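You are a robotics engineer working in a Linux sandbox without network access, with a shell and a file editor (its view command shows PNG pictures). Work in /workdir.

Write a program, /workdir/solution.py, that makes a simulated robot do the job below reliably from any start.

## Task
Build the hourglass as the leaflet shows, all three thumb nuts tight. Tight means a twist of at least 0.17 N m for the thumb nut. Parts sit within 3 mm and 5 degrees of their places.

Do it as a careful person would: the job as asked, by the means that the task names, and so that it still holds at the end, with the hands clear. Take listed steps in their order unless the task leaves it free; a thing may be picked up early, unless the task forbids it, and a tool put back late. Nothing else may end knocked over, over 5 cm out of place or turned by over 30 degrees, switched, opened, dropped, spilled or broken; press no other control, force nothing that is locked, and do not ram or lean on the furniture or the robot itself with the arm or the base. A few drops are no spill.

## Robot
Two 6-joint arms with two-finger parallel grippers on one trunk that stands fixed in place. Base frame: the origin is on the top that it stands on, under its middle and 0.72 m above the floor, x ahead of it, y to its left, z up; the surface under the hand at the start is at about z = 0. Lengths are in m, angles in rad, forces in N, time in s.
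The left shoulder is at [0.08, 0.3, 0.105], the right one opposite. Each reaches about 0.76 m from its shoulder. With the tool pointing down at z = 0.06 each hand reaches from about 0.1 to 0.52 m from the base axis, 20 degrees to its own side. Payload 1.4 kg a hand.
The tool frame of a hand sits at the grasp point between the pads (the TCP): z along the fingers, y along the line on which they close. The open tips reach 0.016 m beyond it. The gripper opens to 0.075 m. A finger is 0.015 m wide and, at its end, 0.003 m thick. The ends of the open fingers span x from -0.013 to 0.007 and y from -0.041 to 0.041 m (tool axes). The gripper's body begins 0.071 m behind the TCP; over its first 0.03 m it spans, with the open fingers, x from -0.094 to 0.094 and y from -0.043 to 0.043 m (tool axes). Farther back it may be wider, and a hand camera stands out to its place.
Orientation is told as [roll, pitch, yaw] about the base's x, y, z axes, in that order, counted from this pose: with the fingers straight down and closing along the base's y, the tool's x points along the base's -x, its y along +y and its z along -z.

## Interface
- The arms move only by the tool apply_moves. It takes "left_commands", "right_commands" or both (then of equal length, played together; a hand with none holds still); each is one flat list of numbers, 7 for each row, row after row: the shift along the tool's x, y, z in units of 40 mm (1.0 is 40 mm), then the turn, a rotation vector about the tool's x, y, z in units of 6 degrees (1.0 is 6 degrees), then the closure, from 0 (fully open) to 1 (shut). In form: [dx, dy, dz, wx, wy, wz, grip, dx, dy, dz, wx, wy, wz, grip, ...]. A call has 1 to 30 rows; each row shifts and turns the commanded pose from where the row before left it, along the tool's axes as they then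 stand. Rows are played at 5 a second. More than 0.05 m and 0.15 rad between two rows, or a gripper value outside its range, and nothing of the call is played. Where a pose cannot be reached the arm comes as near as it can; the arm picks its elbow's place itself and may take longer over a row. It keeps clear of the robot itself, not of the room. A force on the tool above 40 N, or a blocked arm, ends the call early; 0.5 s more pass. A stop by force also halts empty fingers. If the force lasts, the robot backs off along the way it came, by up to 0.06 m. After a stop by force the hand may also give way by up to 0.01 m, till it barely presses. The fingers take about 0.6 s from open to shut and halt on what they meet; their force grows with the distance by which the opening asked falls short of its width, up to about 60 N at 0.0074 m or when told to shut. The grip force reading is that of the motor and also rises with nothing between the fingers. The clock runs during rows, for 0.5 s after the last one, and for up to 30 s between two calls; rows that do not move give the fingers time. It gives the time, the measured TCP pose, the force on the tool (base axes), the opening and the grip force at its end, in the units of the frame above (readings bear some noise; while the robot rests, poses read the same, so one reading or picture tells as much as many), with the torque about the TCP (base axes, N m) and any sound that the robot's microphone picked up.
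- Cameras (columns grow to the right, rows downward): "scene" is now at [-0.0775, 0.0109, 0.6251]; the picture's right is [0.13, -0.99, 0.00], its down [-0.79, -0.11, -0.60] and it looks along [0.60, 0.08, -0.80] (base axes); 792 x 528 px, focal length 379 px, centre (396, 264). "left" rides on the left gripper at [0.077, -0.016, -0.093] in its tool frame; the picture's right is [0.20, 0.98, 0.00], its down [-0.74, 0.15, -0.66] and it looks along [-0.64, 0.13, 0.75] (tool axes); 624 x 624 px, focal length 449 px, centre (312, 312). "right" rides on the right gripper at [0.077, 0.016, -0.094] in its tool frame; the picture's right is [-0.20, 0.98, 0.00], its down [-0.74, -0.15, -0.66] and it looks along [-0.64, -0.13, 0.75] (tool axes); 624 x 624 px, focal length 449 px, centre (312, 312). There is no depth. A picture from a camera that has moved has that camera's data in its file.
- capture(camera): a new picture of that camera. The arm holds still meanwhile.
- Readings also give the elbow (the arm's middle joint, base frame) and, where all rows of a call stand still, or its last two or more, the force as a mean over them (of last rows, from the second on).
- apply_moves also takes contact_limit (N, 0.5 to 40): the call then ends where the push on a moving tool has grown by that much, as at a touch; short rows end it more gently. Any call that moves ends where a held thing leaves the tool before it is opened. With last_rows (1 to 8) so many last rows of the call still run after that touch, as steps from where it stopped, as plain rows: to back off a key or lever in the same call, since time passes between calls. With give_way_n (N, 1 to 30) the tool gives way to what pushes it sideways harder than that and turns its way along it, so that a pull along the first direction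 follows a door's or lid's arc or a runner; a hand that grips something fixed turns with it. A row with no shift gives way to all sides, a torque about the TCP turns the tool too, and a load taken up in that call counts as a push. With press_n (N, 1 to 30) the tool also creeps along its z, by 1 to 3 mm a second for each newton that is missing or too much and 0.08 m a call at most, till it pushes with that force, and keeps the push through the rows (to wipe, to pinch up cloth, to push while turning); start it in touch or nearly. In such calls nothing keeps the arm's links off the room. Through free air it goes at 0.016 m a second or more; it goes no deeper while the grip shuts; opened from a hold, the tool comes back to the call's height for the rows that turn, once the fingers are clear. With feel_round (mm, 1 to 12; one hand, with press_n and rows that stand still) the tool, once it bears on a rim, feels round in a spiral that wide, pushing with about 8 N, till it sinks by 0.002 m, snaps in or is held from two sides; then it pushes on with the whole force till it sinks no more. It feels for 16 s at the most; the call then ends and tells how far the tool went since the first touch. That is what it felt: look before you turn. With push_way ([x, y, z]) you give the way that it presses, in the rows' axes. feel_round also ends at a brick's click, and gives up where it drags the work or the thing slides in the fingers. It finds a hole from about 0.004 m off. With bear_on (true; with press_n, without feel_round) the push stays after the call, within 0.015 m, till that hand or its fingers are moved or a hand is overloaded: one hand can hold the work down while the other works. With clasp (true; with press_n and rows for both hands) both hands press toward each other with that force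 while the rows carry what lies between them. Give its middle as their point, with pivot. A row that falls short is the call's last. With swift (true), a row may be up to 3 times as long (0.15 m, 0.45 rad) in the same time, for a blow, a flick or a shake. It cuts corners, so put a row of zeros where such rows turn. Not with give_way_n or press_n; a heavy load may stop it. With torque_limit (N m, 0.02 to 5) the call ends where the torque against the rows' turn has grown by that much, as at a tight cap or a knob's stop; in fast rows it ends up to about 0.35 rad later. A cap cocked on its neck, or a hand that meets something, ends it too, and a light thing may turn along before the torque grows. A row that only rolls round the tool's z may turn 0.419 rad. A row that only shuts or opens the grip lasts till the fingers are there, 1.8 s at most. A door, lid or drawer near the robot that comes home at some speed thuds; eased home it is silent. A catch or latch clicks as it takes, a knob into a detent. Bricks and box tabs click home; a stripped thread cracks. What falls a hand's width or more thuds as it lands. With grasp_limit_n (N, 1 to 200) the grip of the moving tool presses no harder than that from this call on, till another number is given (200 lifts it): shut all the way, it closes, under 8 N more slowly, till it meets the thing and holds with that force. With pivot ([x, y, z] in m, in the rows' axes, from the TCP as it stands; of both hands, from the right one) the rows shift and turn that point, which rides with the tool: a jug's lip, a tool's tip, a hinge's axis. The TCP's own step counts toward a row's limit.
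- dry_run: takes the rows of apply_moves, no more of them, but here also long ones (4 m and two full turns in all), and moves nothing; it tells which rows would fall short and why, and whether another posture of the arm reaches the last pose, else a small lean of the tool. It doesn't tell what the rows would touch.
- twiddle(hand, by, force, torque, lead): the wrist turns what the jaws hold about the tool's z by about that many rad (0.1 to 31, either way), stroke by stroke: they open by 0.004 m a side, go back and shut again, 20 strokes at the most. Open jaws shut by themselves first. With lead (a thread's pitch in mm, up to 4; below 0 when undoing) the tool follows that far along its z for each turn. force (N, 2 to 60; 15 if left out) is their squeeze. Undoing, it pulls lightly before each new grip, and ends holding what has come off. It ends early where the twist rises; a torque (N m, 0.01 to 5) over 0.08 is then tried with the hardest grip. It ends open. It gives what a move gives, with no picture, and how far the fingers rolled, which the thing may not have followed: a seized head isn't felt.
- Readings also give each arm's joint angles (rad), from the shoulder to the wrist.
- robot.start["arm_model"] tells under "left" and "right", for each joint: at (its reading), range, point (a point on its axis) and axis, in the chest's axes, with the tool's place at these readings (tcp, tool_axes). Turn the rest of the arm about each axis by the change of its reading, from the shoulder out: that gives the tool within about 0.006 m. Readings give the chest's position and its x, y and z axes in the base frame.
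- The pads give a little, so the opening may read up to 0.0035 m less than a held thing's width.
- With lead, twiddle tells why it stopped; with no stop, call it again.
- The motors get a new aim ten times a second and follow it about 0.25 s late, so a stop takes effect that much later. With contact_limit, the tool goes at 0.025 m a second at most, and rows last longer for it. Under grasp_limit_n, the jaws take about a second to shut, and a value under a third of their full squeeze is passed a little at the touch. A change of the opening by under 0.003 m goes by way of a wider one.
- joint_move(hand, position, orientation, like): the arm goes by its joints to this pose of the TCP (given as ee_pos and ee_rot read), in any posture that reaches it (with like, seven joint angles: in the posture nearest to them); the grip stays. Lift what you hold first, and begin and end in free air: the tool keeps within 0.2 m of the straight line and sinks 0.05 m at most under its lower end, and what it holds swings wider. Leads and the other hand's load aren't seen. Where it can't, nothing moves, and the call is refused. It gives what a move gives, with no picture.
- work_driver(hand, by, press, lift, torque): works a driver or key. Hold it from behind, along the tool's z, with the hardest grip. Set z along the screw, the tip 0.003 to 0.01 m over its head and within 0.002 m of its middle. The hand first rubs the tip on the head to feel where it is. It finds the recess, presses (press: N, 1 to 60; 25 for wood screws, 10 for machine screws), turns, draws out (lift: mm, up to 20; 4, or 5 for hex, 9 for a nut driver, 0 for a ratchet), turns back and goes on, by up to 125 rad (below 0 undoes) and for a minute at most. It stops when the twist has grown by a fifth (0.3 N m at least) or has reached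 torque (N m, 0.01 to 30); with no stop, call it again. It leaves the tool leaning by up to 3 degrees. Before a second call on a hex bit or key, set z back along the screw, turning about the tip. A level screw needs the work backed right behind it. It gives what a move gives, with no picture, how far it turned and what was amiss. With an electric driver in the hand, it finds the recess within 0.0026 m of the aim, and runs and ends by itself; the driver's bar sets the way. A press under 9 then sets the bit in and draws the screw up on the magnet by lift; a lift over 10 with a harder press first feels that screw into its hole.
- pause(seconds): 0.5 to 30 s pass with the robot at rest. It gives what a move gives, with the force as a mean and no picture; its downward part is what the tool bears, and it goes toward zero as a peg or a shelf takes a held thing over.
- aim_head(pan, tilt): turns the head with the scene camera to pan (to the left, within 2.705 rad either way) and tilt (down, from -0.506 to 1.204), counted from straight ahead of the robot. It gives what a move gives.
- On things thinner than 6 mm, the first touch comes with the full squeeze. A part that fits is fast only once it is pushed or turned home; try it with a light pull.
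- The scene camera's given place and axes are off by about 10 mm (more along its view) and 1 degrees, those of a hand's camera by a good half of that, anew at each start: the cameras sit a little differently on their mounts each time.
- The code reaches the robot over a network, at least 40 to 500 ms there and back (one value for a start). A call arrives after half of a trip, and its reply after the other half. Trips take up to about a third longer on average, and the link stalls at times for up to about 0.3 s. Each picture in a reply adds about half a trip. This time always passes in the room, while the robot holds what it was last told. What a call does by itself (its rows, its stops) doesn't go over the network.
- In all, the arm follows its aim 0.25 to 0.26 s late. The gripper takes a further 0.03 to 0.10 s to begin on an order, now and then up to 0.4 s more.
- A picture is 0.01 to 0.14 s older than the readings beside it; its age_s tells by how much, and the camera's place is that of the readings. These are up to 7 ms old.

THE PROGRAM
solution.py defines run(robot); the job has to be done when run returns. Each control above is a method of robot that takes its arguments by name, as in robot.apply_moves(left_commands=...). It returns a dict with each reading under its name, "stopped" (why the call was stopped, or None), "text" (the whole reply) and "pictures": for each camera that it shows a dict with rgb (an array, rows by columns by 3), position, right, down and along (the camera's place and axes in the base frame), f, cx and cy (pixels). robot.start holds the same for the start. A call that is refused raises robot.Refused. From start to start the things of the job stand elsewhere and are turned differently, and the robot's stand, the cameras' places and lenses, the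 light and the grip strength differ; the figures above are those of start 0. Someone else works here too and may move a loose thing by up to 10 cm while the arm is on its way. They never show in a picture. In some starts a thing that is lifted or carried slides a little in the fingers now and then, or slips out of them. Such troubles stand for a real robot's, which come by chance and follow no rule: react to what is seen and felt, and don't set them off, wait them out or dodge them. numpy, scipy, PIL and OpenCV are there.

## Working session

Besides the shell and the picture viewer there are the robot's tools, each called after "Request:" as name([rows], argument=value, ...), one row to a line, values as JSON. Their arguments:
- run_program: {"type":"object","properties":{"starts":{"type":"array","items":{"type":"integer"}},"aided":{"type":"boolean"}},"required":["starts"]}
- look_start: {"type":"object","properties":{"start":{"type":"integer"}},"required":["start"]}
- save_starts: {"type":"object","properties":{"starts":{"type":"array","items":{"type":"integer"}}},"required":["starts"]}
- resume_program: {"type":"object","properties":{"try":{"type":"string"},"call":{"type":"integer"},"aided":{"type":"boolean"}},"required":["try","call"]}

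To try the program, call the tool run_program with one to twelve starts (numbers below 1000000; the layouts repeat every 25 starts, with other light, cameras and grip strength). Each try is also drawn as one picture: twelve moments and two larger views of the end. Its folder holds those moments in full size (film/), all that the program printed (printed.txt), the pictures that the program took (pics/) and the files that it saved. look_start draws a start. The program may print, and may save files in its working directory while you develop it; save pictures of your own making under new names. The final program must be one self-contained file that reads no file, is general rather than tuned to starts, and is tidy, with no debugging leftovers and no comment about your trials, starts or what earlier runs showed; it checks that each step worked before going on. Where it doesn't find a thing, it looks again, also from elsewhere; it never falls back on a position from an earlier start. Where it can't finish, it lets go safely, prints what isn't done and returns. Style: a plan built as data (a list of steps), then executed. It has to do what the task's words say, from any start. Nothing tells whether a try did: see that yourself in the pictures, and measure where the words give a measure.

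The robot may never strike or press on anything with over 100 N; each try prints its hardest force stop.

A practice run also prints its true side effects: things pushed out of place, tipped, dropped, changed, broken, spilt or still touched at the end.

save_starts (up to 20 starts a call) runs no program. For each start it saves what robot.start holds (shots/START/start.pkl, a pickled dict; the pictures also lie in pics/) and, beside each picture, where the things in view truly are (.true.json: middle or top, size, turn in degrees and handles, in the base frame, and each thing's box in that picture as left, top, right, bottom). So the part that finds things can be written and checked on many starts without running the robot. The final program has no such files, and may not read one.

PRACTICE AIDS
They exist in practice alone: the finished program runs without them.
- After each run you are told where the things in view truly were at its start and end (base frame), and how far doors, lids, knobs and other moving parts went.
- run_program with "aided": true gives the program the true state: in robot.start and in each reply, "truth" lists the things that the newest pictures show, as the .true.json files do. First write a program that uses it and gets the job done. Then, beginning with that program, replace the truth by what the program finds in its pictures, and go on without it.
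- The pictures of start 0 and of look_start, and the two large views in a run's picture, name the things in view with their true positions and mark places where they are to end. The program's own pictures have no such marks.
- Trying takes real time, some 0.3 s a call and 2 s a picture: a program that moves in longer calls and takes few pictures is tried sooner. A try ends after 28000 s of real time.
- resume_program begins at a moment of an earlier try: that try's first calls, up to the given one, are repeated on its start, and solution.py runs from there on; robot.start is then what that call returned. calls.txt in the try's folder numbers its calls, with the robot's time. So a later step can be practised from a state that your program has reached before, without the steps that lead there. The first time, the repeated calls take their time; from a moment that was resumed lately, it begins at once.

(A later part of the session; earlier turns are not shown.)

```bash
cd /workdir; ls; ls src dev; wc -l src/*; cat src/00_head.py src/10_geometry.py src/20_shapes.py
```

```text
build
dev
pics
runs
shots
solution.py
src
start0
tmp
dev:
__pycache__
bias.py
build.py
ck.py
dip.py
draw.py
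ed.py
ef.py
harness.py
kin.py
lagv.py
lay.py
mock.py
mont.py
mv.py
prof.py
st.py
sv.py
tr.py
xp.py
zoom.py

src:
00_head.py
10_geometry.py
20_shapes.py
30_kinematics.py
40_vision.py
50_estimate.py
60_arm.py
70_world.py
80_room.py
82_motion.py
85_grasp.py
90_scout.py
92_skills.py
95_plan.py
    27 src/00_head.py
   142 src/10_geometry.py
   235 src/20_shapes.py
    75 src/30_kinematics.py
   253 src/40_vision.py
   145 src/50_estimate.py
   124 src/60_arm.py
   275 src/70_world.py
   122 src/80_room.py
   187 src/82_motion.py
   210 src/85_grasp.py
   150 src/90_scout.py
   324 src/92_skills.py
    53 src/95_plan.py
  2322 total
"""Builds the hourglass of the leaflet with a two-armed robot.

The program keeps one estimate (a Kalman filter) of the errors of the arms and
cameras and of the pose of every part. Each picture refines it by fitting the
outlines of the parts' models to the edges in the picture. Grasps and paths are
chosen against that estimate, and each step is checked by sight before the next
one begins. PLAN, at the end of the file, lists the steps.

Poses are 4x4 matrices. A twist is a shift and a rotation vector, six numbers.
"""
import itertools
from dataclasses import dataclass

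import cv2
import numpy as np
from scipy.spatial import ConvexHull

cv2.setNumThreads(1)

MM = 0.001
DEG = np.pi / 180
X, Y, Z = range(3)
UP = np.array([0.0, 0.0, 1.0])


class Trouble(Exception):
    """A step did not go as meant; it may be tried again."""
# ---------------------------------------------------------------- geometry

def norm(vectors):
    return np.sqrt(np.square(vectors).sum(-1))


def unit(vectors):
    return vectors / (norm(vectors)[..., None] + 1e-12)


def dot(a, b):
    return (a * b).sum(-1)


def cross(a, b):
    return a[..., [1, 2, 0]] * b[..., [2, 0, 1]] - a[..., [2, 0, 1]] * b[..., [1, 2, 0]]


def wrap(angle, period=2 * np.pi):
    return (angle + period / 2) % period - period / 2


def turn(axis, angle):
    """Poses that turn about one coordinate axis."""
    angle = np.asarray(angle, float)
    pose = np.zeros(angle.shape + (4, 4)) + np.eye(4)
    i, j = (axis + 1) % 3, (axis + 2) % 3
    pose[..., i, i] = pose[..., j, j] = np.cos(angle)
    pose[..., j, i] = np.sin(angle)
    pose[..., i, j] = -np.sin(angle)
    return pose


def shift(x=0.0, y=0.0, z=0.0):
    """Poses that only shift."""
    pose = np.zeros(np.broadcast(x, y, z).shape + (4, 4)) + np.eye(4)
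    pose[..., 0, 3], pose[..., 1, 3], pose[..., 2, 3] = x, y, z
    return pose


def inverse(pose):
    return np.linalg.inv(pose)


def carry(pose, points):
    """The points of a frame in the frame's parent."""
    return points @ np.swapaxes(pose[..., :3, :3], -1, -2) + pose[..., None, :3, 3]


def skew(vectors):
    return cross(np.eye(3), np.asarray(vectors)[..., None, :])


def rotation(vectors):
    angle = norm(vectors)[..., None, None]
    k = skew(unit(vectors))
    return np.eye(3) + np.sin(angle) * k + (1 - np.cos(angle)) * k @ k


def rotation_vector(matrix):
    axis = np.array([matrix[2, 1] - matrix[1, 2], matrix[0, 2] - matrix[2, 0],
                     matrix[1, 0] - matrix[0, 1]]) / 2
    return unit(axis) * np.arctan2(norm(axis), (np.trace(matrix) - 1) / 2)


def nudge(pose, twists):
    """The pose shifted, and turned about its own origin, along its parent's axes."""
    twists = np.asarray(twists, float)
    moved = np.tile(pose, twists.shape[:-1] + (1, 1))
    moved[..., :3, :3] = rotation(twists[..., 3:]) @ pose[:3, :3]
    moved[..., :3, 3] += twists[..., :3]
    return moved


def twist_to(goal, pose):
    """The twist that nudges the pose onto the goal."""
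    return np.r_[goal[:3, 3] - pose[:3, 3], rotation_vector(goal[:3, :3] @ pose[:3, :3].T)]


def twist_about(point):
    """Maps a twist about the base's origin to the same motion about the point."""
    matrix = np.eye(6)
    matrix[:3, 3:] = -skew(point)
    return matrix


def twist_axes(pose):
    """Maps a twist in the pose's axes to its parent's axes."""
    return np.kron(np.eye(2), pose[:3, :3])


def lean(pose):
    """The angle between the pose's z axis and the vertical."""
    return np.arccos(np.clip(pose[..., 2, 2], -1, 1))


def heading(vector):
    return np.arctan2(vector[..., 1], vector[..., 0])


def circle(count):
    angles = np.arange(count) * 2 * np.pi / count
    return np.c_[np.cos(angles), np.sin(angles), np.zeros(count)]


COMPASS = unit(np.array([way for way in itertools.product((-1, 0, 1), repeat=3) if any(way)]))


class Solid:
    """The convex hull of some points."""

    def __init__(self, corners):
        self.corners = np.array(corners, float)
        planes = np.unique(ConvexHull(self.corners).equations.round(7), axis=0)
        self.normals, self.offsets = planes[:, :3], planes[:, 3]
        self.sides = np.vstack([self.normals, COMPASS])
        self.extents = (self.corners @ self.sides.T).max(0)
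        self.centre = (self.corners.max(0) + self.corners.min(0)) / 2
        self.radius = norm(self.corners - self.centre).max()

    @classmethod
    def box(cls, xs, ys, zs):
        return cls(list(itertools.product(xs, ys, zs)))

    @classmethod
    def prism(cls, rings, at=(0, 0), sides=8):
        """Encloses a round body given by (radius, height) rings."""
        rim = circle(sides) / np.cos(np.pi / sides)
        return cls(np.vstack([rim * radius + [*at, z] for radius, z in rings]))

    def distance(self, points):
        """A lower bound of the distance to the points; negative inside."""
        return (points @ self.sides.T - self.extents).max(-1)

    def crosses(self, eye, points, margin):
        """Which of the lines from the eye to the points pass through it."""
        height = self.normals @ eye + self.offsets - margin
        slope = (points - eye) @ self.normals.T
        where = -height / np.where(abs(slope) < 1e-9, 1e-9, slope)
        enter = np.where(slope <= -1e-9, where, 0).max(1)
        leave = np.where(slope > -1e-9, where, 1).min(1)
        return np.maximum(enter, 0) < np.minimum(leave, 1)
# ------------------------------------------------------------------ shapes
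# A part's frame lies in the middle of its underside, with z along its axis.

FOOT_HEIGHT = 18 * MM
RECESS_FLOOR = 13 * MM
ROD_TOP = 184 * MM
RODS = 51 * MM * circle(3)[:, :2]
COLUMN_LEVEL, TOP_LEVEL, NUT_LEVEL = 43 * MM, 161 * MM, 173 * MM
UPPER_RING_LEVEL = 155 * MM
BOARD_HEIGHT = 8 * MM

# Colours against the table's, as (warmth, greenness, lightness): mean, spread.
TINTS = {
    "brass": ((0.95, 0.21, -0.5), (0.40, 0.08, 0.7)),
    "cork": ((0.58, 0.03, -0.25), (0.15, 0.05, 0.5)),
    "walnut": ((0.62, -0.04, -1.1), (0.22, 0.06, 0.45)),
    "black": ((0.12, 0.0, -1.7), (0.22, 0.08, 0.55)),
    "marble": ((0.01, 0.0, 0.3), (0.08, 0.04, 0.25)),
    "wood": ((0.42, 0.02, -0.05), (0.13, 0.04, 0.45)),
    "paper": ((0.16, 0.01, 0.15), (0.08, 0.04, 0.35)),
    "leaf": ((0.25, 0.45, -0.7), (0.35, 0.2, 0.7)),
    "sand": ((0.0, 0.0, -0.55), (0.12, 0.04, 0.3)),
}


class Shape:
    """What a kind of thing looks like and how much room it takes."""

    def __init__(self, name, height, radius, tint, spacing, mass=0.0):
        self.name, self.height, self.radius = name, height, radius
        self.tint, self.spacing, self.mass = tint, spacing, mass
        self.edges = np.zeros((0, 4, 3))  # point, tangent, normals of the two faces
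        self.crisp = np.zeros(0, bool)    # which edges show against the shape itself
        self.glass = None                 # the (radius, z) profile of a body of glass
        self.flanks = np.zeros((0, 6))    # axis x, y, radius, z, normal's radial and z part
        self.skin = np.zeros((0, 2, 3))   # point and normal where it shows its tint
        self.balls = np.zeros((0, 4))     # centre and radius
        self.solids = []

    def lathe(self, profile, at=(0, 0), tinted=True, spacing=None):
        """Adds a round surface. The (radius, z) profile in mm runs out, up and in."""
        spacing = spacing or self.spacing
        profile = np.array(profile, float) * MM
        steps = np.diff(profile, axis=0)
        normals = unit(steps[:, ::-1] * [1, -1])
        for start, step, normal in zip(profile, steps, normals):
            count = max(1, round(norm(step) / spacing))
            rings = start + step * (np.arange(count)[:, None] + 0.5) / count
            if normal[0] > 0.05:
                flanks = [[*at, *ring, *normal] for ring in rings]
                self.flanks = np.vstack([self.flanks, flanks])
            if tinted and normal[0] > -0.5:
                for radius, z in rings[count // 4::2]:
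                    out = circle(8)
                    skin = np.stack([out * radius + [*at, z], out * normal[0] + UP * normal[1]], 1)
                    self.skin = np.vstack([self.skin, skin])
        for (radius, z), before, after in zip(profile[1:], normals, normals[1:]):
            bend = before[0] * after[1] - before[1] * after[0]
            if bend > 0.1:
                if min(before[0], after[0]) < -0.5:
                    before = after = max(before, after, key=lambda normal: normal[0])
                self.rim(radius, z, before, after, at, spacing, bend > 0.8)
        return self

    def add_edges(self, edges, crisp=True):
        self.edges = np.vstack([self.edges, edges])
        self.crisp = np.r_[self.crisp, np.full(len(edges), crisp)]
        return self

    def rim(self, radius, z, before, after, at, spacing, crisp=True):
        out = circle(max(10, round(2 * np.pi * radius / spacing)))
        faces = [out * normal[0] + UP * normal[1] for normal in (before, after)]
        return self.add_edges(np.stack([out * radius + [*at, z], cross(UP, out), *faces], 1), crisp)

    def line(self, start, end, face, other_face):
        count = max(1, round(norm(end - start) / self.spacing))
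        edges = [[start + (end - start) * (i + 0.5) / count, unit(end - start), face, other_face]
                 for i in range(count)]
        return self.add_edges(edges)

    def sheet(self, corner, across, along):
        """Adds a flat rectangle whose front is the side of across x along."""
        front = unit(cross(across, along))
        corners = corner + np.array([0 * across, across, across + along, along])
        for start, end in zip(corners, np.roll(corners, -1, 0)):
            self.line(start, end, front, -unit(cross(front, end - start)))
        spots = itertools.product(np.linspace(0.06, 0.94, 5), repeat=2)
        self.skin = np.array([[corner + a * across + b * along, front] for a, b in spots])
        self.solids.append(Solid(np.vstack([corners, corners - 2 * MM * front])))
        return self

    def add_balls(self, centres, radius):
        centres = np.reshape(centres, (-1, 3))
        self.balls = np.vstack([self.balls, np.c_[centres, np.full(len(centres), radius)]])
        return self

    def pillar(self, radius, low, high, at=(0, 0)):
        """Takes up the room of an upright cylinder."""
        self.solids.append(Solid.prism([(radius, low), (radius, high)], at,
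                                       16 if radius > 0.03 else 8))
        size = min(radius, (high - low) / 2)
        if size > 0.7 * radius:
            count = int((high - low) / max(radius, 5 * MM)) + 1
            heights = np.linspace(low + 0.7 * size, high - 0.7 * size, count)
            return self.add_balls([[*at, z] for z in heights], radius)
        for ring in np.arange(radius - size, 0.01, -3 * size):
            self.add_balls(circle(int(4.5 * ring / size)) * ring + [*at, low + size], size)
        return self

    def outline(self, eye):
        """Points of the outline seen from the eye, with the normals that lie across it.

        The third result marks the points that border on the background.
        """
        points, tangents, faces = self.edges[:, 0], self.edges[:, 1], self.edges[:, 2:]
        rays = unit(eye - points)
        facing = dot(faces, rays[:, None])
        across = unit(cross(rays, tangents))
        across *= np.where(dot(across, faces.sum(1)) < 0, -1, 1)[:, None]
        border = facing.min(1) < 0
        shown = np.where(self.crisp, facing.max(1) > 0.12, border & (facing.max(1) > 0))

        axis, (radius, z, outward, upward) = self.flanks[:, :2], self.flanks[:, 2:].T
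        away = eye[:2] - axis
        cosine = (radius - upward / outward * (eye[2] - z)) / (norm(away) + 1e-9)
        grazed = np.tile(abs(cosine) < 0.97, 2)
        half = np.arccos(np.clip(cosine, -1, 1))
        angles = (heading(away) + np.array([half, -half])).reshape(2, -1, 1)
        out = np.concatenate([np.cos(angles), np.sin(angles), 0 * angles], -1)
        limbs = (out * radius[:, None] + np.c_[axis, z]).reshape(-1, 3)
        normals = (out * outward[:, None] + UP * upward[:, None]).reshape(-1, 3)
        points = np.vstack([points[shown], limbs[grazed]])
        kept = slice(None) if self.glass is None else ~self.against_glass(eye, points)
        return (points[kept], np.vstack([across[shown], normals[grazed]])[kept],
                np.r_[border[shown], np.ones(grazed.sum(), bool)][kept])

    def against_glass(self, eye, points):
        """Which points have the glass body in front of or behind them."""
        spots = points + np.linspace(-0.12, 0.12, 41)[:, None, None] * unit(eye - points)
        radii = np.interp(spots[..., 2], *self.glass.T[::-1], left=0, right=0)
        return (norm(spots[..., :2]) < radii - 0.5 * MM).any(0)

    def patches(self, eye):
        """Points that show the tint to the eye."""
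        points, normals = self.skin[:, 0], self.skin[:, 1]
        points = points[dot(normals, unit(eye - points)) > 0.45]
        return points[::1 + len(points) // 30]


def tube(name, radius, bore, height, tint, spacing, mass):
    shape = Shape(name, height * MM, radius * MM, tint, spacing * MM, mass)
    shape.lathe([(bore, 1), (bore, 0), (radius, 0), (radius, height), (bore, height),
                 (bore, height - 1)])
    return shape.pillar(radius * MM, 0, height * MM)


def make_foot():
    shape = Shape("marble foot", ROD_TOP, 67 * MM, "brass", 7 * MM, 0.9)
    shape.lathe([(67, 0), (67, 18), (21, 18), (21, 13)], tinted=False)
    shape.pillar(67 * MM, 0, FOOT_HEIGHT)
    for rod in RODS:
        shape.lathe([(2.5, 20), (2.5, 184), (0, 184)], rod)
        shape.pillar(2.5 * MM, FOOT_HEIGHT, ROD_TOP, rod)
    return shape


def make_top():
    shape = Shape("marble top", 12 * MM, 67 * MM, "brass", 6 * MM, 0.45)
    shape.lathe([(60, 0), (67, 0), (67, 12), (15.5, 12), (15.5, 10)], tinted=False)
    for rod in RODS:
        shape.lathe([(5.7, 12), (3.5, 12)], rod)
        shape.rim(5.7 * MM, 12 * MM, (0, 1), (0, 1), rod, 3 * MM)
    return shape.pillar(67 * MM, 0, 12 * MM)


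def make_bulb():
    half = [(0, 0), (10.5, 0), (12, 1.2), (12, 11.1), (23.4, 14.1), (27.7, 21.3), (28.2, 34.3),
            (23.7, 47), (9.4, 65.3), (3.2, 72.2)]
    profile = half + [(radius, 152 - z) for radius, z in half[::-1]]
    shape = Shape("glass bulb", 152 * MM, 27.5 * MM, "sand", 4 * MM, 0.15).lathe(profile)
    shape.glass = np.array(profile) * MM
    shape.skin = shape.skin[abs(shape.skin[:, 0, 2] - 28 * MM) < 14 * MM]
    for flip, base in ((1, 0), (-1, shape.height)):
        shape.solids.append(Solid.prism([(r * MM, base + flip * z * MM) for r, z in half[4:]]))
        for radius, z in ((12, 7), (27.5, 33), (20, 47), (10, 63)):
            shape.add_balls([0, 0, base + flip * z * MM], radius * MM)
    return shape


def make_nut():
    shape = Shape("thumb nut", 18 * MM, 12.2 * MM, "black", 2.5 * MM, 0.01)
    shape.lathe([(4, 0), (12.2, 0), (12.2, 11.5), (10.5, 14), (7.5, 16.3), (4, 17.6), (0, 18)])
    return shape.pillar(12.2 * MM, 0, 18 * MM)


def make_leaflet():
    """It faces along its y axis; its frame lies under the middle of its lower edge."""
    across, along = np.array([-0.42, 0, 0]), np.array([0, -0.153, 0.263])
    shape = Shape("leaflet", 0.265, 0.21, "paper", 20 * MM).sheet(-across / 2, across, along)
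    behind = -10 * MM * unit(cross(across, along))
    spots = itertools.product(np.linspace(-0.48, 0.48, 21), np.linspace(0.03, 0.97, 14))
    return shape.add_balls([a * across + b * along + behind for a, b in spots], 12 * MM)


def make_board():
    shape = Shape("parts board", BOARD_HEIGHT, 0.11, "wood", 10 * MM)
    return shape.sheet(np.array([-0.09, -0.07, BOARD_HEIGHT]), np.array([0.18, 0, 0]),
                       np.array([0, 0.14, 0]))


def make_plant():
    shape = Shape("plant", 0.21, 0.07, "black", 8 * MM)
    shape.lathe([(20, 0), (36, 0), (36, 45), (33, 45)])
    return shape.add_balls([0, 0, 0.03], 0.042).add_balls([[0, 0, 0.1], [0, 0, 0.15]], 0.07)


def make_fingertips():
    """The edges that a hand's camera sees of its own open fingers, in the tool's frame."""
    shape = Shape("fingertips", 16 * MM, 40 * MM, "black", 1.2 * MM)
    front = unit(np.array([1.0, 0, -1]))
    for side in (1, -1):
        for ends in (((4.5, 37.5, 14.55), (-4.5, 37.5, 14.25)),
                     ((-10.7, 37.5, 8), (-19.9, 37.5, -3)), ((6.6, 40.2, 13), (6.6, 43.3, -4))):
            shape.line(*np.array(ends) * [MM, side * MM, MM], front, front)
    return shape


FOOT, TOP, BULB, NUT = make_foot(), make_top(), make_bulb(), make_nut()
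CORK = tube("cork ring", 20, 13, 12, "cork", 4, 0.003)
COLLAR = tube("brass collar", 9.8, 3.3, 25, "brass", 2.5, 0.06)
COLUMN = tube("walnut column", 8, 3.3, 118, "walnut", 4, 0.015)
LEAFLET, BOARD, PLANT = make_leaflet(), make_board(), make_plant()
OPEN_FINGERS = make_fingertips()
DISC = Shape("marble disc", 15 * MM, 67 * MM, "marble", 9 * MM).lathe(
    [(67, 14), (67, 15), (19, 15), (19, 14)])
```

```bash
cd /workdir; cat src/30_kinematics.py src/40_vision.py
```

```text
# -------------------------------------------------------------- kinematics
# Joints: base turn, shoulder, elbow, wrist pitch, wrist yaw, roll.

SHOULDER, UPPER_ARM, FOREARM, BEND = (0.02, 0.0, 0.105), 0.264, 0.2522, 0.2402
WRIST, HAND, CRANK = 0.074, 0.166, 0.044
CHAIN = [(shift(), Z), (shift(*SHOULDER), Y), (shift(z=UPPER_ARM) @ turn(Y, -BEND), Y),
         (shift(z=FOREARM) @ turn(Y, BEND), Y), (shift(z=WRIST), X), (shift(), Z)]
TOOL = len(CHAIN)
LOWEST = np.array([-2.55, -1.536, 0.035, -1.536, -1.536, -2.059])
HIGHEST = np.array([2.55, 2.059, 3.054, 1.536, 1.536, 2.059])
POINT_DOWN = turn(Y, np.pi)
FULL_GAP = 75 * MM
PAD = np.array([0.5 * MM, 0, 9 * MM])   # the spot of the fingertips that bears on a part


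def link_frames(base, joints):
    """The frames of the six links and of the tool."""
    frame, frames = shift(*base), []
    for i, (offset, axis) in enumerate(CHAIN):
        frame = frame @ offset @ turn(axis, joints[..., i])
        frames.append(frame)
    return np.stack(frames + [frame @ shift(CRANK, 0, HAND)], -3)


def joint_twists(base, joints):
    """One column for each joint: its motion as a twist about the base's origin."""
    frames = link_frames(base, joints)
    axes = np.array([frames[i, :3, axis] for i, (_, axis) in enumerate(CHAIN)])
    return np.vstack([cross(frames[:TOOL, :3, 3], axes).T, axes.T])


def solve_joints(base, tools):
    """The joints for tool poses, and their room to the nearest limit (below 0: no way)."""
    wrist = (tools @ shift(-CRANK, 0, -HAND))[..., :3, 3] - base
    azimuth = heading(wrist)
    along = (turn(Z, -azimuth) @ tools)[..., :3, 2]
    pitch = np.arctan2(along[..., 0], along[..., 2]) % (2 * np.pi)
    yaw = -np.arcsin(np.clip(along[..., 1], -1, 1))
    out = norm(wrist[..., :2]) - SHOULDER[0] - WRIST * np.sin(pitch)
    up = wrist[..., 2] - SHOULDER[2] - WRIST * np.cos(pitch)
    cosine = (out ** 2 + up ** 2 - UPPER_ARM ** 2 - FOREARM ** 2) / (2 * UPPER_ARM * FOREARM)
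    fold = np.arccos(np.clip(cosine, -1, 1))
    shoulder = np.arctan2(out, up) - np.arctan2(FOREARM * np.sin(fold),
                                                UPPER_ARM + FOREARM * np.cos(fold))
    rest = turn(X, -yaw) @ turn(Y, -pitch) @ turn(Z, -azimuth) @ tools
    joints = np.stack([azimuth, shoulder, fold + BEND, pitch - shoulder - fold - BEND, yaw,
                       heading(rest[..., :3, 0])], -1)
    return joints, np.minimum(joint_room(joints), 5 * (0.995 - cosine))


def joint_room(joints):
    return np.minimum(joints - LOWEST, HIGHEST - joints).min(-1)


def hand_axes(azimuth, tilt):
    """Fingers leaning toward the azimuth; the camera is below for a positive tilt."""
    return turn(Z, azimuth) @ turn(Y, -np.asarray(tilt)) @ POINT_DOWN


def finger(sections, side):
    """A stretch of a finger from (z, least x, thickness) sections in mm."""
    return Solid([[x * MM, side * y * MM, z * MM] for z, least, thickness in sections
                  for x in (least, 7) for y in (0, thickness)])


FINGERTIPS = {side: finger([(16, -7, 3), (-12, -28, 7)], side) for side in (1, -1)}
FINGER_ROOTS = {side: finger([(-12, -28, 7), (-56, -90, 25), (-70, -94, 25)], side)
                for side in (1, -1)}
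PALM = Solid.box((-0.094, 0.008), (-0.043, 0.043), (-0.1, -0.07))
MOTOR = Solid.prism([(0.03, -0.2), (0.03, -0.1)], (-CRANK, 0))
LINKS = [(1, Solid.box((-0.035, 0.035), (-0.045, 0.045), (-0.03, UPPER_ARM + 0.03))),
         (2, Solid.box((-0.075, 0.03), (-0.035, 0.035), (-0.02, FOREARM + 0.02))),
         (3, Solid.box((-0.095, 0.03), (-0.033, 0.033), (-0.03, WRIST + 0.033)))]
CAMERA_STALK = Solid([[x + dx, y, z + dz] for x, z in ((-0.015, -0.125), (0.085, -0.112))
                      for y in (-0.014, 0.014) for dx, dz in ((0, -0.007), (0, 0.007))])
# ------------------------------------------------------------------ vision
# In this section poses and twists are in the camera's frame.

TILE = 0.08
SURE = 0.78   # a share of the outline on edges that leaves no doubt
SCATTER = np.random.default_rng(0).standard_normal((2400, 6)).clip(-2.8, 2.8)
SCATTER[0] = 0
OPPONENTS = np.float32([[1, 0, -1], [-0.5, 1, -0.5], [1 / 3, 1 / 3, 1 / 3]])
EDGE_CHANNELS = np.float32([[0.7], [1.5], [1.0]]) * OPPONENTS


def blur(image, sigma):
    return cv2.GaussianBlur(image, (0, 0), sigma)


class Picture:
    """A picture, with maps of where it has edges and where it has a tint."""

    def __init__(self, shot):
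        self.rgb = blur(shot["rgb"].astype(np.float32), 0.7)
        self.size = np.array(self.rgb.shape[1::-1])
        self.focal = shot["f"]
        self.centre = np.array([shot["cx"], shot["cy"]]) - 0.5
        self.tone = cv2.transform(np.log(self.rgb + 8), OPPONENTS)
        self.table_tone = np.zeros(3)
        self.maps = {}

    def project(self, points):
        return self.centre + self.focal * points[..., :2] / np.maximum(points[..., 2:], 0.01)

    def shows(self, points, border=4):
        pixels = self.project(points)
        inside = (pixels > border) & (pixels < self.size - 1 - border)
        return inside.all(-1) & (points[..., 2] > 0.03)

    def grain(self, level):
        """Edge directions, as doubled angles so that a jumble averages to nothing."""
        if ("grain", level) not in self.maps:
            if level == 1:
                channels = cv2.transform(np.log(self.rgb + 25), EDGE_CHANNELS)
                dx, dy = (cv2.Sobel(channels, -1, i, 1 - i, scale=1 / 8) for i in (1, 0))
                xx, yy, xy = (cv2.transform(a * b, np.ones((1, 3)))
                              for a, b in ((dx, dx), (dy, dy), (dx, dy)))
                field = np.dstack([xx - yy, 2 * xy]) / (xx + yy + 0.022 ** 2)[..., None]
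                field = blur(field, 0.7)
            else:
                field = blur(self.grain(1), 0.8 * level) * np.float32(0.55 + 0.4 * level)
            self.maps["grain", level] = field
        return self.maps["grain", level]

    def tint(self, name):
        if name not in self.maps:
            mean, spread = TINTS[name]
            off = (self.tone - np.float32(self.table_tone + mean)) / np.float32(spread)
            self.maps[name] = np.exp(-0.5 * cv2.transform(off * off, np.ones((1, 3))))
        return self.maps[name]

    def lookup(self, image, x, y, z):
        """A map's values where these points appear."""
        scale, centre = np.float32(self.focal) / np.maximum(z, 0.01), np.float32(self.centre)
        return cv2.remap(image, x * scale + centre[0], y * scale + centre[1], cv2.INTER_NEAREST)

    def nearest_edges(self, pixels, normals, reach):
        """How far along each normal the best edge lies, and how strong it is."""
        steps = np.arange(-reach - 1.5, reach + 1.51, 0.5)
        spots = (pixels[:, None] + steps[:, None] * normals[:, None]).astype(np.float32)
        colours = cv2.remap(self.rgb, spots[..., 0], spots[..., 1], cv2.INTER_LINEAR,
                            borderMode=cv2.BORDER_REPLICATE) @ EDGE_CHANNELS.T
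        slope = norm(colours[:, 3:] - colours[:, :-3]) / 1.5
        before, peak, after = slope[:, :-2], slope[:, 1:-1], slope[:, 2:]
        where = steps[2:-3] + 0.25
        strength = np.minimum(peak / (colours[:, 2:-3, 2] + 25) / 0.08, 1)
        strength = strength * ((peak > before) & (peak >= after) & (strength > 0.15))
        best = (np.arange(len(pixels)),
                (strength * np.exp(-0.8 * (where / reach) ** 2)).argmax(1))
        bend = np.minimum(before[best] - 2 * peak[best] + after[best], -1e-6)
        between = np.clip(0.25 * (before[best] - after[best]) / bend, -0.25, 0.25)
        return where[best[1]] + between, strength[best]


@dataclass
class Sighting:
    """A shape fitted to a picture."""
    pose: np.ndarray
    shown: float = 0.0        # share of the outline that the camera could see
    support: float = 0.0      # share of that which lies on edges
    tint: float = 0.0         # how well the colour fits
    information: np.ndarray = None
    pull: np.ndarray = None

    def convincing(self, shape, strictly=False):
        least_tint = -1 if shape in (FOOT, TOP, BULB) else 0.1
        return (self.shown > (0.45 if strictly else 0.25) and self.tint > least_tint
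                and self.support > (0.55 if strictly else 0.5))

    def softened(self, sigmas):
        """Its pose, information and pull, allowing for errors that the picture can't show."""
        soften = np.linalg.inv(np.eye(6) + self.information * sigmas ** 2)
        return self.pose, soften @ self.information, soften @ self.pull

    def surprise(self, pose, covariance):
        """The squared number of deviations by which it differs from the expected pose."""
        values, vectors = np.linalg.eigh(self.information)
        root = (vectors * np.sqrt(np.maximum(values, 0))).T
        misfit = root @ twist_to(self.pose, pose)
        return misfit @ np.linalg.solve(np.eye(6) + root @ covariance @ root.T, misfit)


class Matcher:
    """Fits one shape to one picture, leaving out what the screens hide."""

    def __init__(self, picture, shape, screens=()):
        self.picture, self.shape, self.screens = picture, shape, screens

    def visible(self, points):
        shown = self.picture.shows(points)
        if not shown.any():
            return shown
        rays = unit(points)
        middle = unit(rays[shown].mean(0))
        cone = np.arccos(min(1, (rays[shown] @ middle).min()))
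        for solid, into, centre, margin in self.screens:
            width = np.arcsin(min(1, (solid.radius + margin) / norm(centre)))
            if width > 1.5 or np.arccos(min(1, unit(centre) @ middle)) < cone + width:
                ends = carry(into, points - (2.5 * MM + 1.5 * margin) * rays)
                shown &= ~solid.crosses(into[:3, 3], ends, margin)
        return shown

    def outline(self, pose):
        """The visible outline: points, normals across it, border marks, visible share."""
        points, across, border = self.shape.outline(inverse(pose)[:3, 3])
        points, across = carry(pose, points), across @ pose[:3, :3].T
        shown = self.visible(points)
        return points[shown], across[shown], border[shown], shown.sum() / max(len(shown), 1)

    def sensitivity(self, pose, points, across):
        """Pixels that each outline point moves along its normal for a twist."""
        scale = self.picture.focal / (points[:, 2] * norm(across[:, :2]))
        return scale[:, None] * np.c_[across, cross(points - pose[:3, 3], across)]

    def agreement(self, pose, moves, level):
        """For each move of the shape, how well the edges and how well the colours agree."""
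        points, across, border, _ = self.outline(pose)
        if len(points) < 6:
            return np.zeros((2, len(moves)))
        rows = np.float32(moves[:, :3]).transpose(1, 0, 2).reshape(-1, 4)

        def read(image, spots):
            moved = rows @ np.float32([*spots.T, np.ones(len(spots))])
            return self.picture.lookup(image, *moved.reshape(3, len(moves), -1))

        some = slice(None, None, 1 + len(points) // 70)
        doubled = 2 * heading(across[some])
        directions = np.float32([np.cos(doubled), np.sin(doubled)]).T.ravel()
        grain = read(self.picture.grain(level), points[some]).reshape(len(moves), -1)
        edges = grain @ directions / len(doubled)

        patches = carry(pose, self.shape.patches(inverse(pose)[:3, 3]))
        patches = patches[self.visible(patches)]
        if len(patches) < 3 or not border.any():
            return edges, np.zeros(len(moves))
        tint = self.picture.tint(self.shape.tint)
        halo = (points + across * 4 * points[:, 2:] / self.picture.focal)[border]
        return edges, (read(tint, patches).mean(1)
                       - 0.5 * read(tint, halo[::1 + len(halo) // 20]).mean(1))

    def search(self, pose, covariance):
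        """A few twists, of those that the covariance allows, that agree best; coarse to fine."""
        points, across, _, _ = self.outline(pose)
        values, vectors = np.linalg.eigh(covariance)
        root = vectors * np.sqrt(np.maximum(values, 0))
        _, spread, axes = np.linalg.svd(self.sensitivity(pose, points, across) @ root,
                                        full_matrices=False)
        spread, root = spread / np.sqrt(len(points)) + 1e-9, root @ axes.T
        if spread[0] < 0.7:
            return np.zeros((1, 6))
        level = next((n for n in (1, 2, 4) if np.maximum(1, 3 * spread / n).prod() < 2400), 8)
        count = int(np.clip(4 * np.maximum(1, 3 * spread / level).prod(), 200, 2400))
        tries = 1.2 * SCATTER[:count] * (spread > 0.4)
        for level in (n for n in (8, 4, 2, 1, 1) if n <= level):
            edges, tint = self.agreement(pose, nudge(pose, tries @ root.T) @ inverse(pose), level)
            order = np.argsort(0.008 * dot(tries, tries) - edges - 0.5 * tint)
            kept = tries[order[:1]]
            for other in tries[order[1:60]]:
                if len(kept) < 8 and norm((kept - other) * spread).min() > level:
                    kept = np.vstack([kept, other])
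            jitter = SCATTER[:600 // len(kept)] * np.minimum(0.7, 0.6 * level / spread)
            tries = (kept[:, None] + jitter * (spread > 0.4)).reshape(-1, 6)
        return kept[:4] @ root.T

    def fit(self, pose, covariance):
        """Finds the shape near the pose."""
        best = Sighting(pose)
        for twist in self.search(pose, covariance) if len(self.outline(pose)[0]) >= 8 else ():
            best = max(best, self.refine(pose, covariance, twist), key=lambda s: s.support)
            if best.support > SURE:
                break
        return best

    def refine(self, pose, covariance, twist):
        """Draws the outline onto the nearest edges."""
        swell, reach = 0.0, 4.0
        for _ in range(14):
            fitted = nudge(pose, twist)
            points, across, border, shown = self.outline(fitted)
            if len(points) < 8:
                return Sighting(pose)
            normals = unit(across[:, :2])
            pixels = self.picture.project(points) + swell * border[:, None] * normals
            offsets, strength = self.picture.nearest_edges(pixels, normals, reach)
            spacing = self.shape.spacing * self.picture.focal / points[:, 2]
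            weights = (strength * np.minimum(1, spacing / 4) / 0.6 ** 2
                       / (1 + (offsets / (0.4 * reach)) ** 2) ** 2)
            weights *= min(1, 130 / (weights.sum() + 1e-9))
            # Blur makes outlines look a little fatter or thinner: one more unknown.
            rows = np.c_[self.sensitivity(fitted, points, across), border]
            normal, pull = rows.T @ (weights[:, None] * rows), rows.T @ (weights * offsets)
            stiffness, swelling = normal[6, 6] + 0.25 ** -2, pull[6] - swell * 0.25 ** -2
            information = normal[:6, :6] - np.outer(normal[6, :6], normal[6, :6]) / stiffness
            pull = pull[:6] - normal[6, :6] * swelling / stiffness
            step = np.linalg.solve(np.eye(6) + covariance @ information, covariance @ pull - twist)
            twist, swell = twist + step, swell + (swelling - normal[6, :6] @ step) / stiffness
            if abs(rows[:, :6] @ step).max() < 0.15 * reach:
                if reach < 2:
                    break
                reach -= 1.25
        edges, tint = self.agreement(fitted, np.eye(4)[None], 1)
        close = np.minimum(1, 2.5 * strength) * (abs(offsets) < 0.9)
        return Sighting(fitted, shown, (close.mean() + edges[0]) / 2, tint[0], information, pull)

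    def scan(self, table, rests, tiles, size, level):
        """Slides resting poses over tiles of the table; gives (score, pose, rest), best first."""
        found = []
        tint = self.picture.tint(self.shape.tint)
        reach = size / 2 + self.shape.radius
        block = np.array(list(itertools.product((-reach, reach), (-reach, reach), (0, 0.05))))
        for tile in tiles:
            corners = carry(table, block + [*tile, 0])
            pixels = self.picture.project(corners).clip(0, self.picture.size).astype(int)
            (left, top), (right, bottom) = pixels.min(0), pixels.max(0)
            if size >= TILE and (tint[top:bottom, left:right] > 0.4).sum() < 12:
                continue
            count = int(size * self.picture.focal / max(corners[:, 2].mean(), 0.2) / level) + 2
            grid = np.array(list(itertools.product(np.linspace(-size, size, count) / 2, repeat=2)))
            moves = shift(*table[:3, :2] @ grid.T)
            for rest in rests:
                pose = table @ shift(*tile) @ rest.pose
                scores = sum(self.agreement(pose, moves, level))
                for _ in range(2):
                    best = scores.argmax()
                    found.append((scores[best], moves[best] @ pose, rest))
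                    scores[norm(grid - grid[best]) < 0.02] = -1
        return sorted(found, key=lambda entry: -entry[0])
```

```bash
cd /workdir; cat src/50_estimate.py src/60_arm.py
```

```text
# ---------------------------------------------------------------- estimate

class Estimate:
    """The joint covariance of small errors in all that is estimated."""

    def __init__(self):
        self.covariance = np.zeros((0, 0))
        self.members = []

    def enrol(self, member, sigmas):
        slot = slice(len(self.covariance), len(self.covariance) + len(sigmas))
        self.covariance = np.pad(self.covariance, (0, len(sigmas)))
        self.members.append(member)
        self.loosen(slot, sigmas)
        return slot

    def loosen(self, slot, sigmas, keep=1.0):
        """Adds doubt (deviations, or a matrix of them) after scaling what there was by keep."""
        root = np.diag(sigmas) if np.ndim(sigmas) == 1 else sigmas
        keep = np.broadcast_to(keep, len(root))
        self.covariance[slot] *= keep[:, None]
        self.covariance[:, slot] *= keep
        self.covariance[slot, slot] += root @ root.T

    def replace(self, slot, rows):
        """Some errors become a linear function of all the present ones."""
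        self.covariance[slot] = rows @ self.covariance
        self.covariance[:, slot] = self.covariance @ rows.T

    def fuse(self, misfit, information, pull=0.0):
        """Takes in a measurement; misfit() gives its Jacobian and residual."""
        total = np.zeros(len(self.covariance))
        for _ in range(3):
            rows, residual = misfit()
            linked = self.covariance @ rows.T
            gain = linked @ np.linalg.inv(np.eye(len(rows)) + information @ rows @ linked)
            step = gain @ (information @ (residual + rows @ total) + pull) - total
            total += step
            for member in self.members:
                member.correct(step[member.slot])
            if abs(step).max() < 0.004:
                break
        self.covariance -= gain @ information @ linked.T
        self.covariance = (self.covariance + self.covariance.T) / 2


class Posed:
    """Anything with a pose in the base frame."""

    def pose_in(self, other):
        return inverse(other.pose) @ self.pose


class Anchor(Posed):
    """A frame whose pose is taken as exact."""

    def __init__(self, estimate):
        self.estimate, self.pose = estimate, np.eye(4)

    def jacobian(self):
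        return np.zeros((6, len(self.estimate.covariance)))


class Frame(Posed):
    """A frame with an uncertain pose on its parent."""

    def __init__(self, parent, local, sigmas):
        self.estimate, self.parent, self.local = parent.estimate, parent, local
        self.slot = self.estimate.enrol(self, sigmas)

    @property
    def pose(self):
        return self.parent.pose @ self.local

    def correct(self, step):
        if self.local is not None:
            self.local = nudge(self.local, step)

    def jacobian(self):
        """Its motion, as a twist about the base's origin, for each error."""
        rows = self.parent.jacobian()
        rows[:, self.slot] += twist_about(-self.pose[:3, 3]) @ twist_axes(self.parent.pose)
        return rows

    def jacobian_in(self, other):
        """Its motion about its own origin as another frame sees it."""
        return (twist_axes(other.pose).T @ twist_about(self.pose[:3, 3])
                @ (self.jacobian() - other.jacobian()))

    def covariance_in(self, other):
        rows = self.jacobian_in(other)
        return rows @ self.estimate.covariance @ rows.T

    def attach(self, parent):
        """From now on it moves with this parent."""
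        self.estimate.replace(self.slot, self.jacobian_in(parent))
        self.parent, self.local = parent, self.pose_in(parent)

    def put(self, parent, local, sigmas):
        """Starts afresh from this pose."""
        self.parent, self.local = parent, local
        self.estimate.loosen(self.slot, sigmas, keep=0.0)

    def loosen(self, sigmas):
        self.estimate.loosen(self.slot, sigmas)

    def measure(self, other, pose, information, pull=0.0):
        """Takes in that it has this pose in the other frame."""
        self.estimate.fuse(lambda: (self.jacobian_in(other), twist_to(pose, self.pose_in(other))),
                           information, pull)


def doubt(across=0.0, up=0.0, tilt=0.0, spin=0.0):
    """Standard deviations of a twist, from mm and degrees."""
    return np.array([across * MM, across * MM, up * MM, tilt * DEG, tilt * DEG, spin * DEG])


class Thing(Frame):
    """A part or a piece of the surroundings; its local pose is None until it is found."""

    def __init__(self, base, shape):
        super().__init__(base, None, np.zeros(6))
        self.shape = shape
        self.misses = 0       # pictures in a row that should have shown it and did not
        self.sightings = 0
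        self.seen_at = -1     # the number of the last picture that showed it
        self.seen_near = False
        self.fitted = False   # whether it is in its place in the hourglass

    @property
    def found(self):
        return self.local is not None

    @property
    def middle(self):
        return (self.pose @ shift(z=self.shape.height / 2))[:3, 3]

    def leeway(self):
        """How it may stir unseen, as a matrix of deviations in its parent's axes."""
        if isinstance(self.parent, Arm):
            in_the_pads = np.array([1.5 * MM, 0.3 * MM, 1.5 * MM, 0.7 * DEG, 2 * DEG, 0.7 * DEG])
            return twist_about(self.local[:3, 3] - PAD) * in_the_pads
        if isinstance(self.parent, Thing):
            return np.diag(doubt(0.7, 1.0, 0.7, 0.5))
        return np.diag(doubt(1.5, 0.02, 0.02, 1.0))
# -------------------------------------------------------------------- arms

CAMERA_AXES = np.array([[0.203, 0.9792, 0], [-0.7384, 0.1531, -0.6567], [-0.6431, 0.1332, 0.7541]])
CAMERA_PLACES = {"left": (0.0773, -0.0161, -0.094), "right": (0.0775, 0.016, -0.0925)}
CAMERA_BODY = Solid.box((-0.016, 0.016), (-0.016, 0.016), (-0.026, 0.002))
LINK_MASSES = [(1, 1.3, (0, 0, UPPER_ARM / 2)), (2, 1.0, (0, 0, FOREARM / 2)),
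               (3, 0.45, (0, 0, WRIST / 2)), (5, 0.9, (0.008, 0, 0.06))]
OFFSET_DOUBT = np.array([1.5, 1.8, 2.0, 2.2, 2.0, 2.5]) * DEG
SLACK_DOUBT = np.array([0.1, 0.12, 0.15, 0.2, 0.15, 0.2]) * DEG
FLEX = np.array([0, 0.05, 0.2, 0.3, 0.2, 0]) * DEG    # per N m
FLEX_DOUBT = np.array([0, 0.08, 0.25, 0.5, 0.4, 0.4]) * DEG


def orthonormal(matrix):
    left, _, right = np.linalg.svd(matrix)
    return left @ right


def camera_pose(position, axes):
    pose = shift(*position)
    pose[:3, :3] = orthonormal(np.array(axes, float).T)
    return pose


class Arm(Posed):
    """An arm: what its motors read, where it truly is, and what it was last told.

    A true joint angle is the motor's plus a fixed offset, a slack that changes
    with the posture, and a flex that grows with the weight on the joint.
    """

    def __init__(self, estimate, side, reading):
        self.estimate, self.side = estimate, side
        self.sign = 1 if side == "left" else -1
        self.base = np.array([0.06, 0.3 * self.sign, 0.0])
        self.errors = np.array([np.zeros(6), np.zeros(6), FLEX])
        self.slot = estimate.enrol(self, np.r_[OFFSET_DOUBT, SLACK_DOUBT, FLEX_DOUBT])
        mirror = np.array([[1, self.sign, 1]])
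        self.mount = camera_pose(CAMERA_PLACES[side], CAMERA_AXES * mirror * [[self.sign], [1], [1]])
        self.camera = Frame(self, self.mount, doubt(5.5, 5.5, 0.45, 0.45))
        self.tips = Frame(self, np.eye(4), np.zeros(6))
        self.knows_tips = False
        self.held = self.motors = None
        self.read(reading)

    def tool_at(self, joints):
        return link_frames(self.base, joints)[..., TOOL, :, :]

    def solve(self, tools):
        return solve_joints(self.base, tools)

    def read(self, reading):
        roll, pitch, yaw = reading[self.side + "_ee_rot"]
        self.gap = reading[self.side + "_finger_gap"]
        self.note(shift(*reading[self.side + "_ee_pos"])
                  @ turn(Z, yaw) @ turn(Y, pitch) @ turn(X, roll) @ POINT_DOWN)

    def note(self, tool):
        """Takes in the tool's pose as the motors tell it."""
        motors = self.solve(tool)[0]
        if self.motors is not None:
            keep = np.exp(-norm(motors - self.motors) / 0.8 - 0.002)
            self.estimate.loosen(slice(self.slot.start + 6, self.slot.start + 12),
                                 SLACK_DOUBT * np.sqrt(1 - keep ** 2), keep)
            self.errors[1] *= keep
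        self.motors = motors
        self.torques = self.weight_torques(motors) + self.load_torques(motors)
        self.correct(np.zeros(18))

    def torques_of(self, joints, masses):
        frames, twists = link_frames(self.base, joints), joint_twists(self.base, joints)
        torques = np.zeros(6)
        for link, mass, centre in masses:
            point = (frames[link] @ shift(*centre))[:3, 3]
            torques[:link + 1] -= 9.81 * mass * (twist_about(point) @ twists)[2, :link + 1]
        return torques

    def weight_torques(self, joints):
        return self.torques_of(joints, LINK_MASSES)

    def load_torques(self, joints):
        if self.held is None:
            return np.zeros(6)
        centre = (self.held.local @ shift(z=min(self.held.shape.height / 2, 0.05)))[:3, 3]
        return self.torques_of(joints, [(TOOL, self.held.shape.mass, centre)])

    def motors_for(self, joints):
        """The motor angles that give these true joint angles."""
        offset, slack, flex = self.errors
        return joints - offset - slack - flex * (self.weight_torques(joints)
                                                 + self.load_torques(joints))

    def correct(self, step):
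        self.errors += step.reshape(3, 6)
        offset, slack, flex = self.errors
        self.joints = self.motors + offset + slack + flex * self.torques
        self.frames = link_frames(self.base, self.joints)
        self.pose = self.frames[TOOL]
        self.twists = joint_twists(self.base, self.joints)

    def jacobian(self):
        rows = np.zeros((6, len(self.estimate.covariance)))
        rows[:, self.slot] = np.c_[self.twists, self.twists, self.twists * self.torques]
        return rows

    def body(self, gap):
        """Its solids as (name, link, pose on the link, solid)."""
        parts = [("link", link, np.eye(4), solid) for link, solid in LINKS]
        parts += [("palm", TOOL, np.eye(4), solid) for solid in (PALM, MOTOR)]
        parts.append(("camera", TOOL, self.camera.local, CAMERA_BODY))
        parts.append(("camera", TOOL, shift(0, self.mount[1, 3] / 2, 0), CAMERA_STALK))
        for side in (1, -1):
            aside = shift(y=side * gap / 2)
            parts += [("tip", TOOL, aside, FINGERTIPS[side]),
                      ("finger", TOOL, aside, FINGER_ROOTS[side])]
        return parts

    def balls(self):
        """Roughly the room that it takes, for the other arm."""
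        knots = np.vstack([self.base, self.frames[[1, 2, 3, 5], :3, 3],
                           carry(self.pose, np.array([[-CRANK, 0, -0.07], [0, 0, -0.03]]))])
        centres = np.vstack([np.linspace(a, b, 6) for a, b in zip(knots, knots[1:])]
                            + [self.camera.pose[:3, 3]])
        return np.c_[centres, np.full(len(centres), 0.07)]
```

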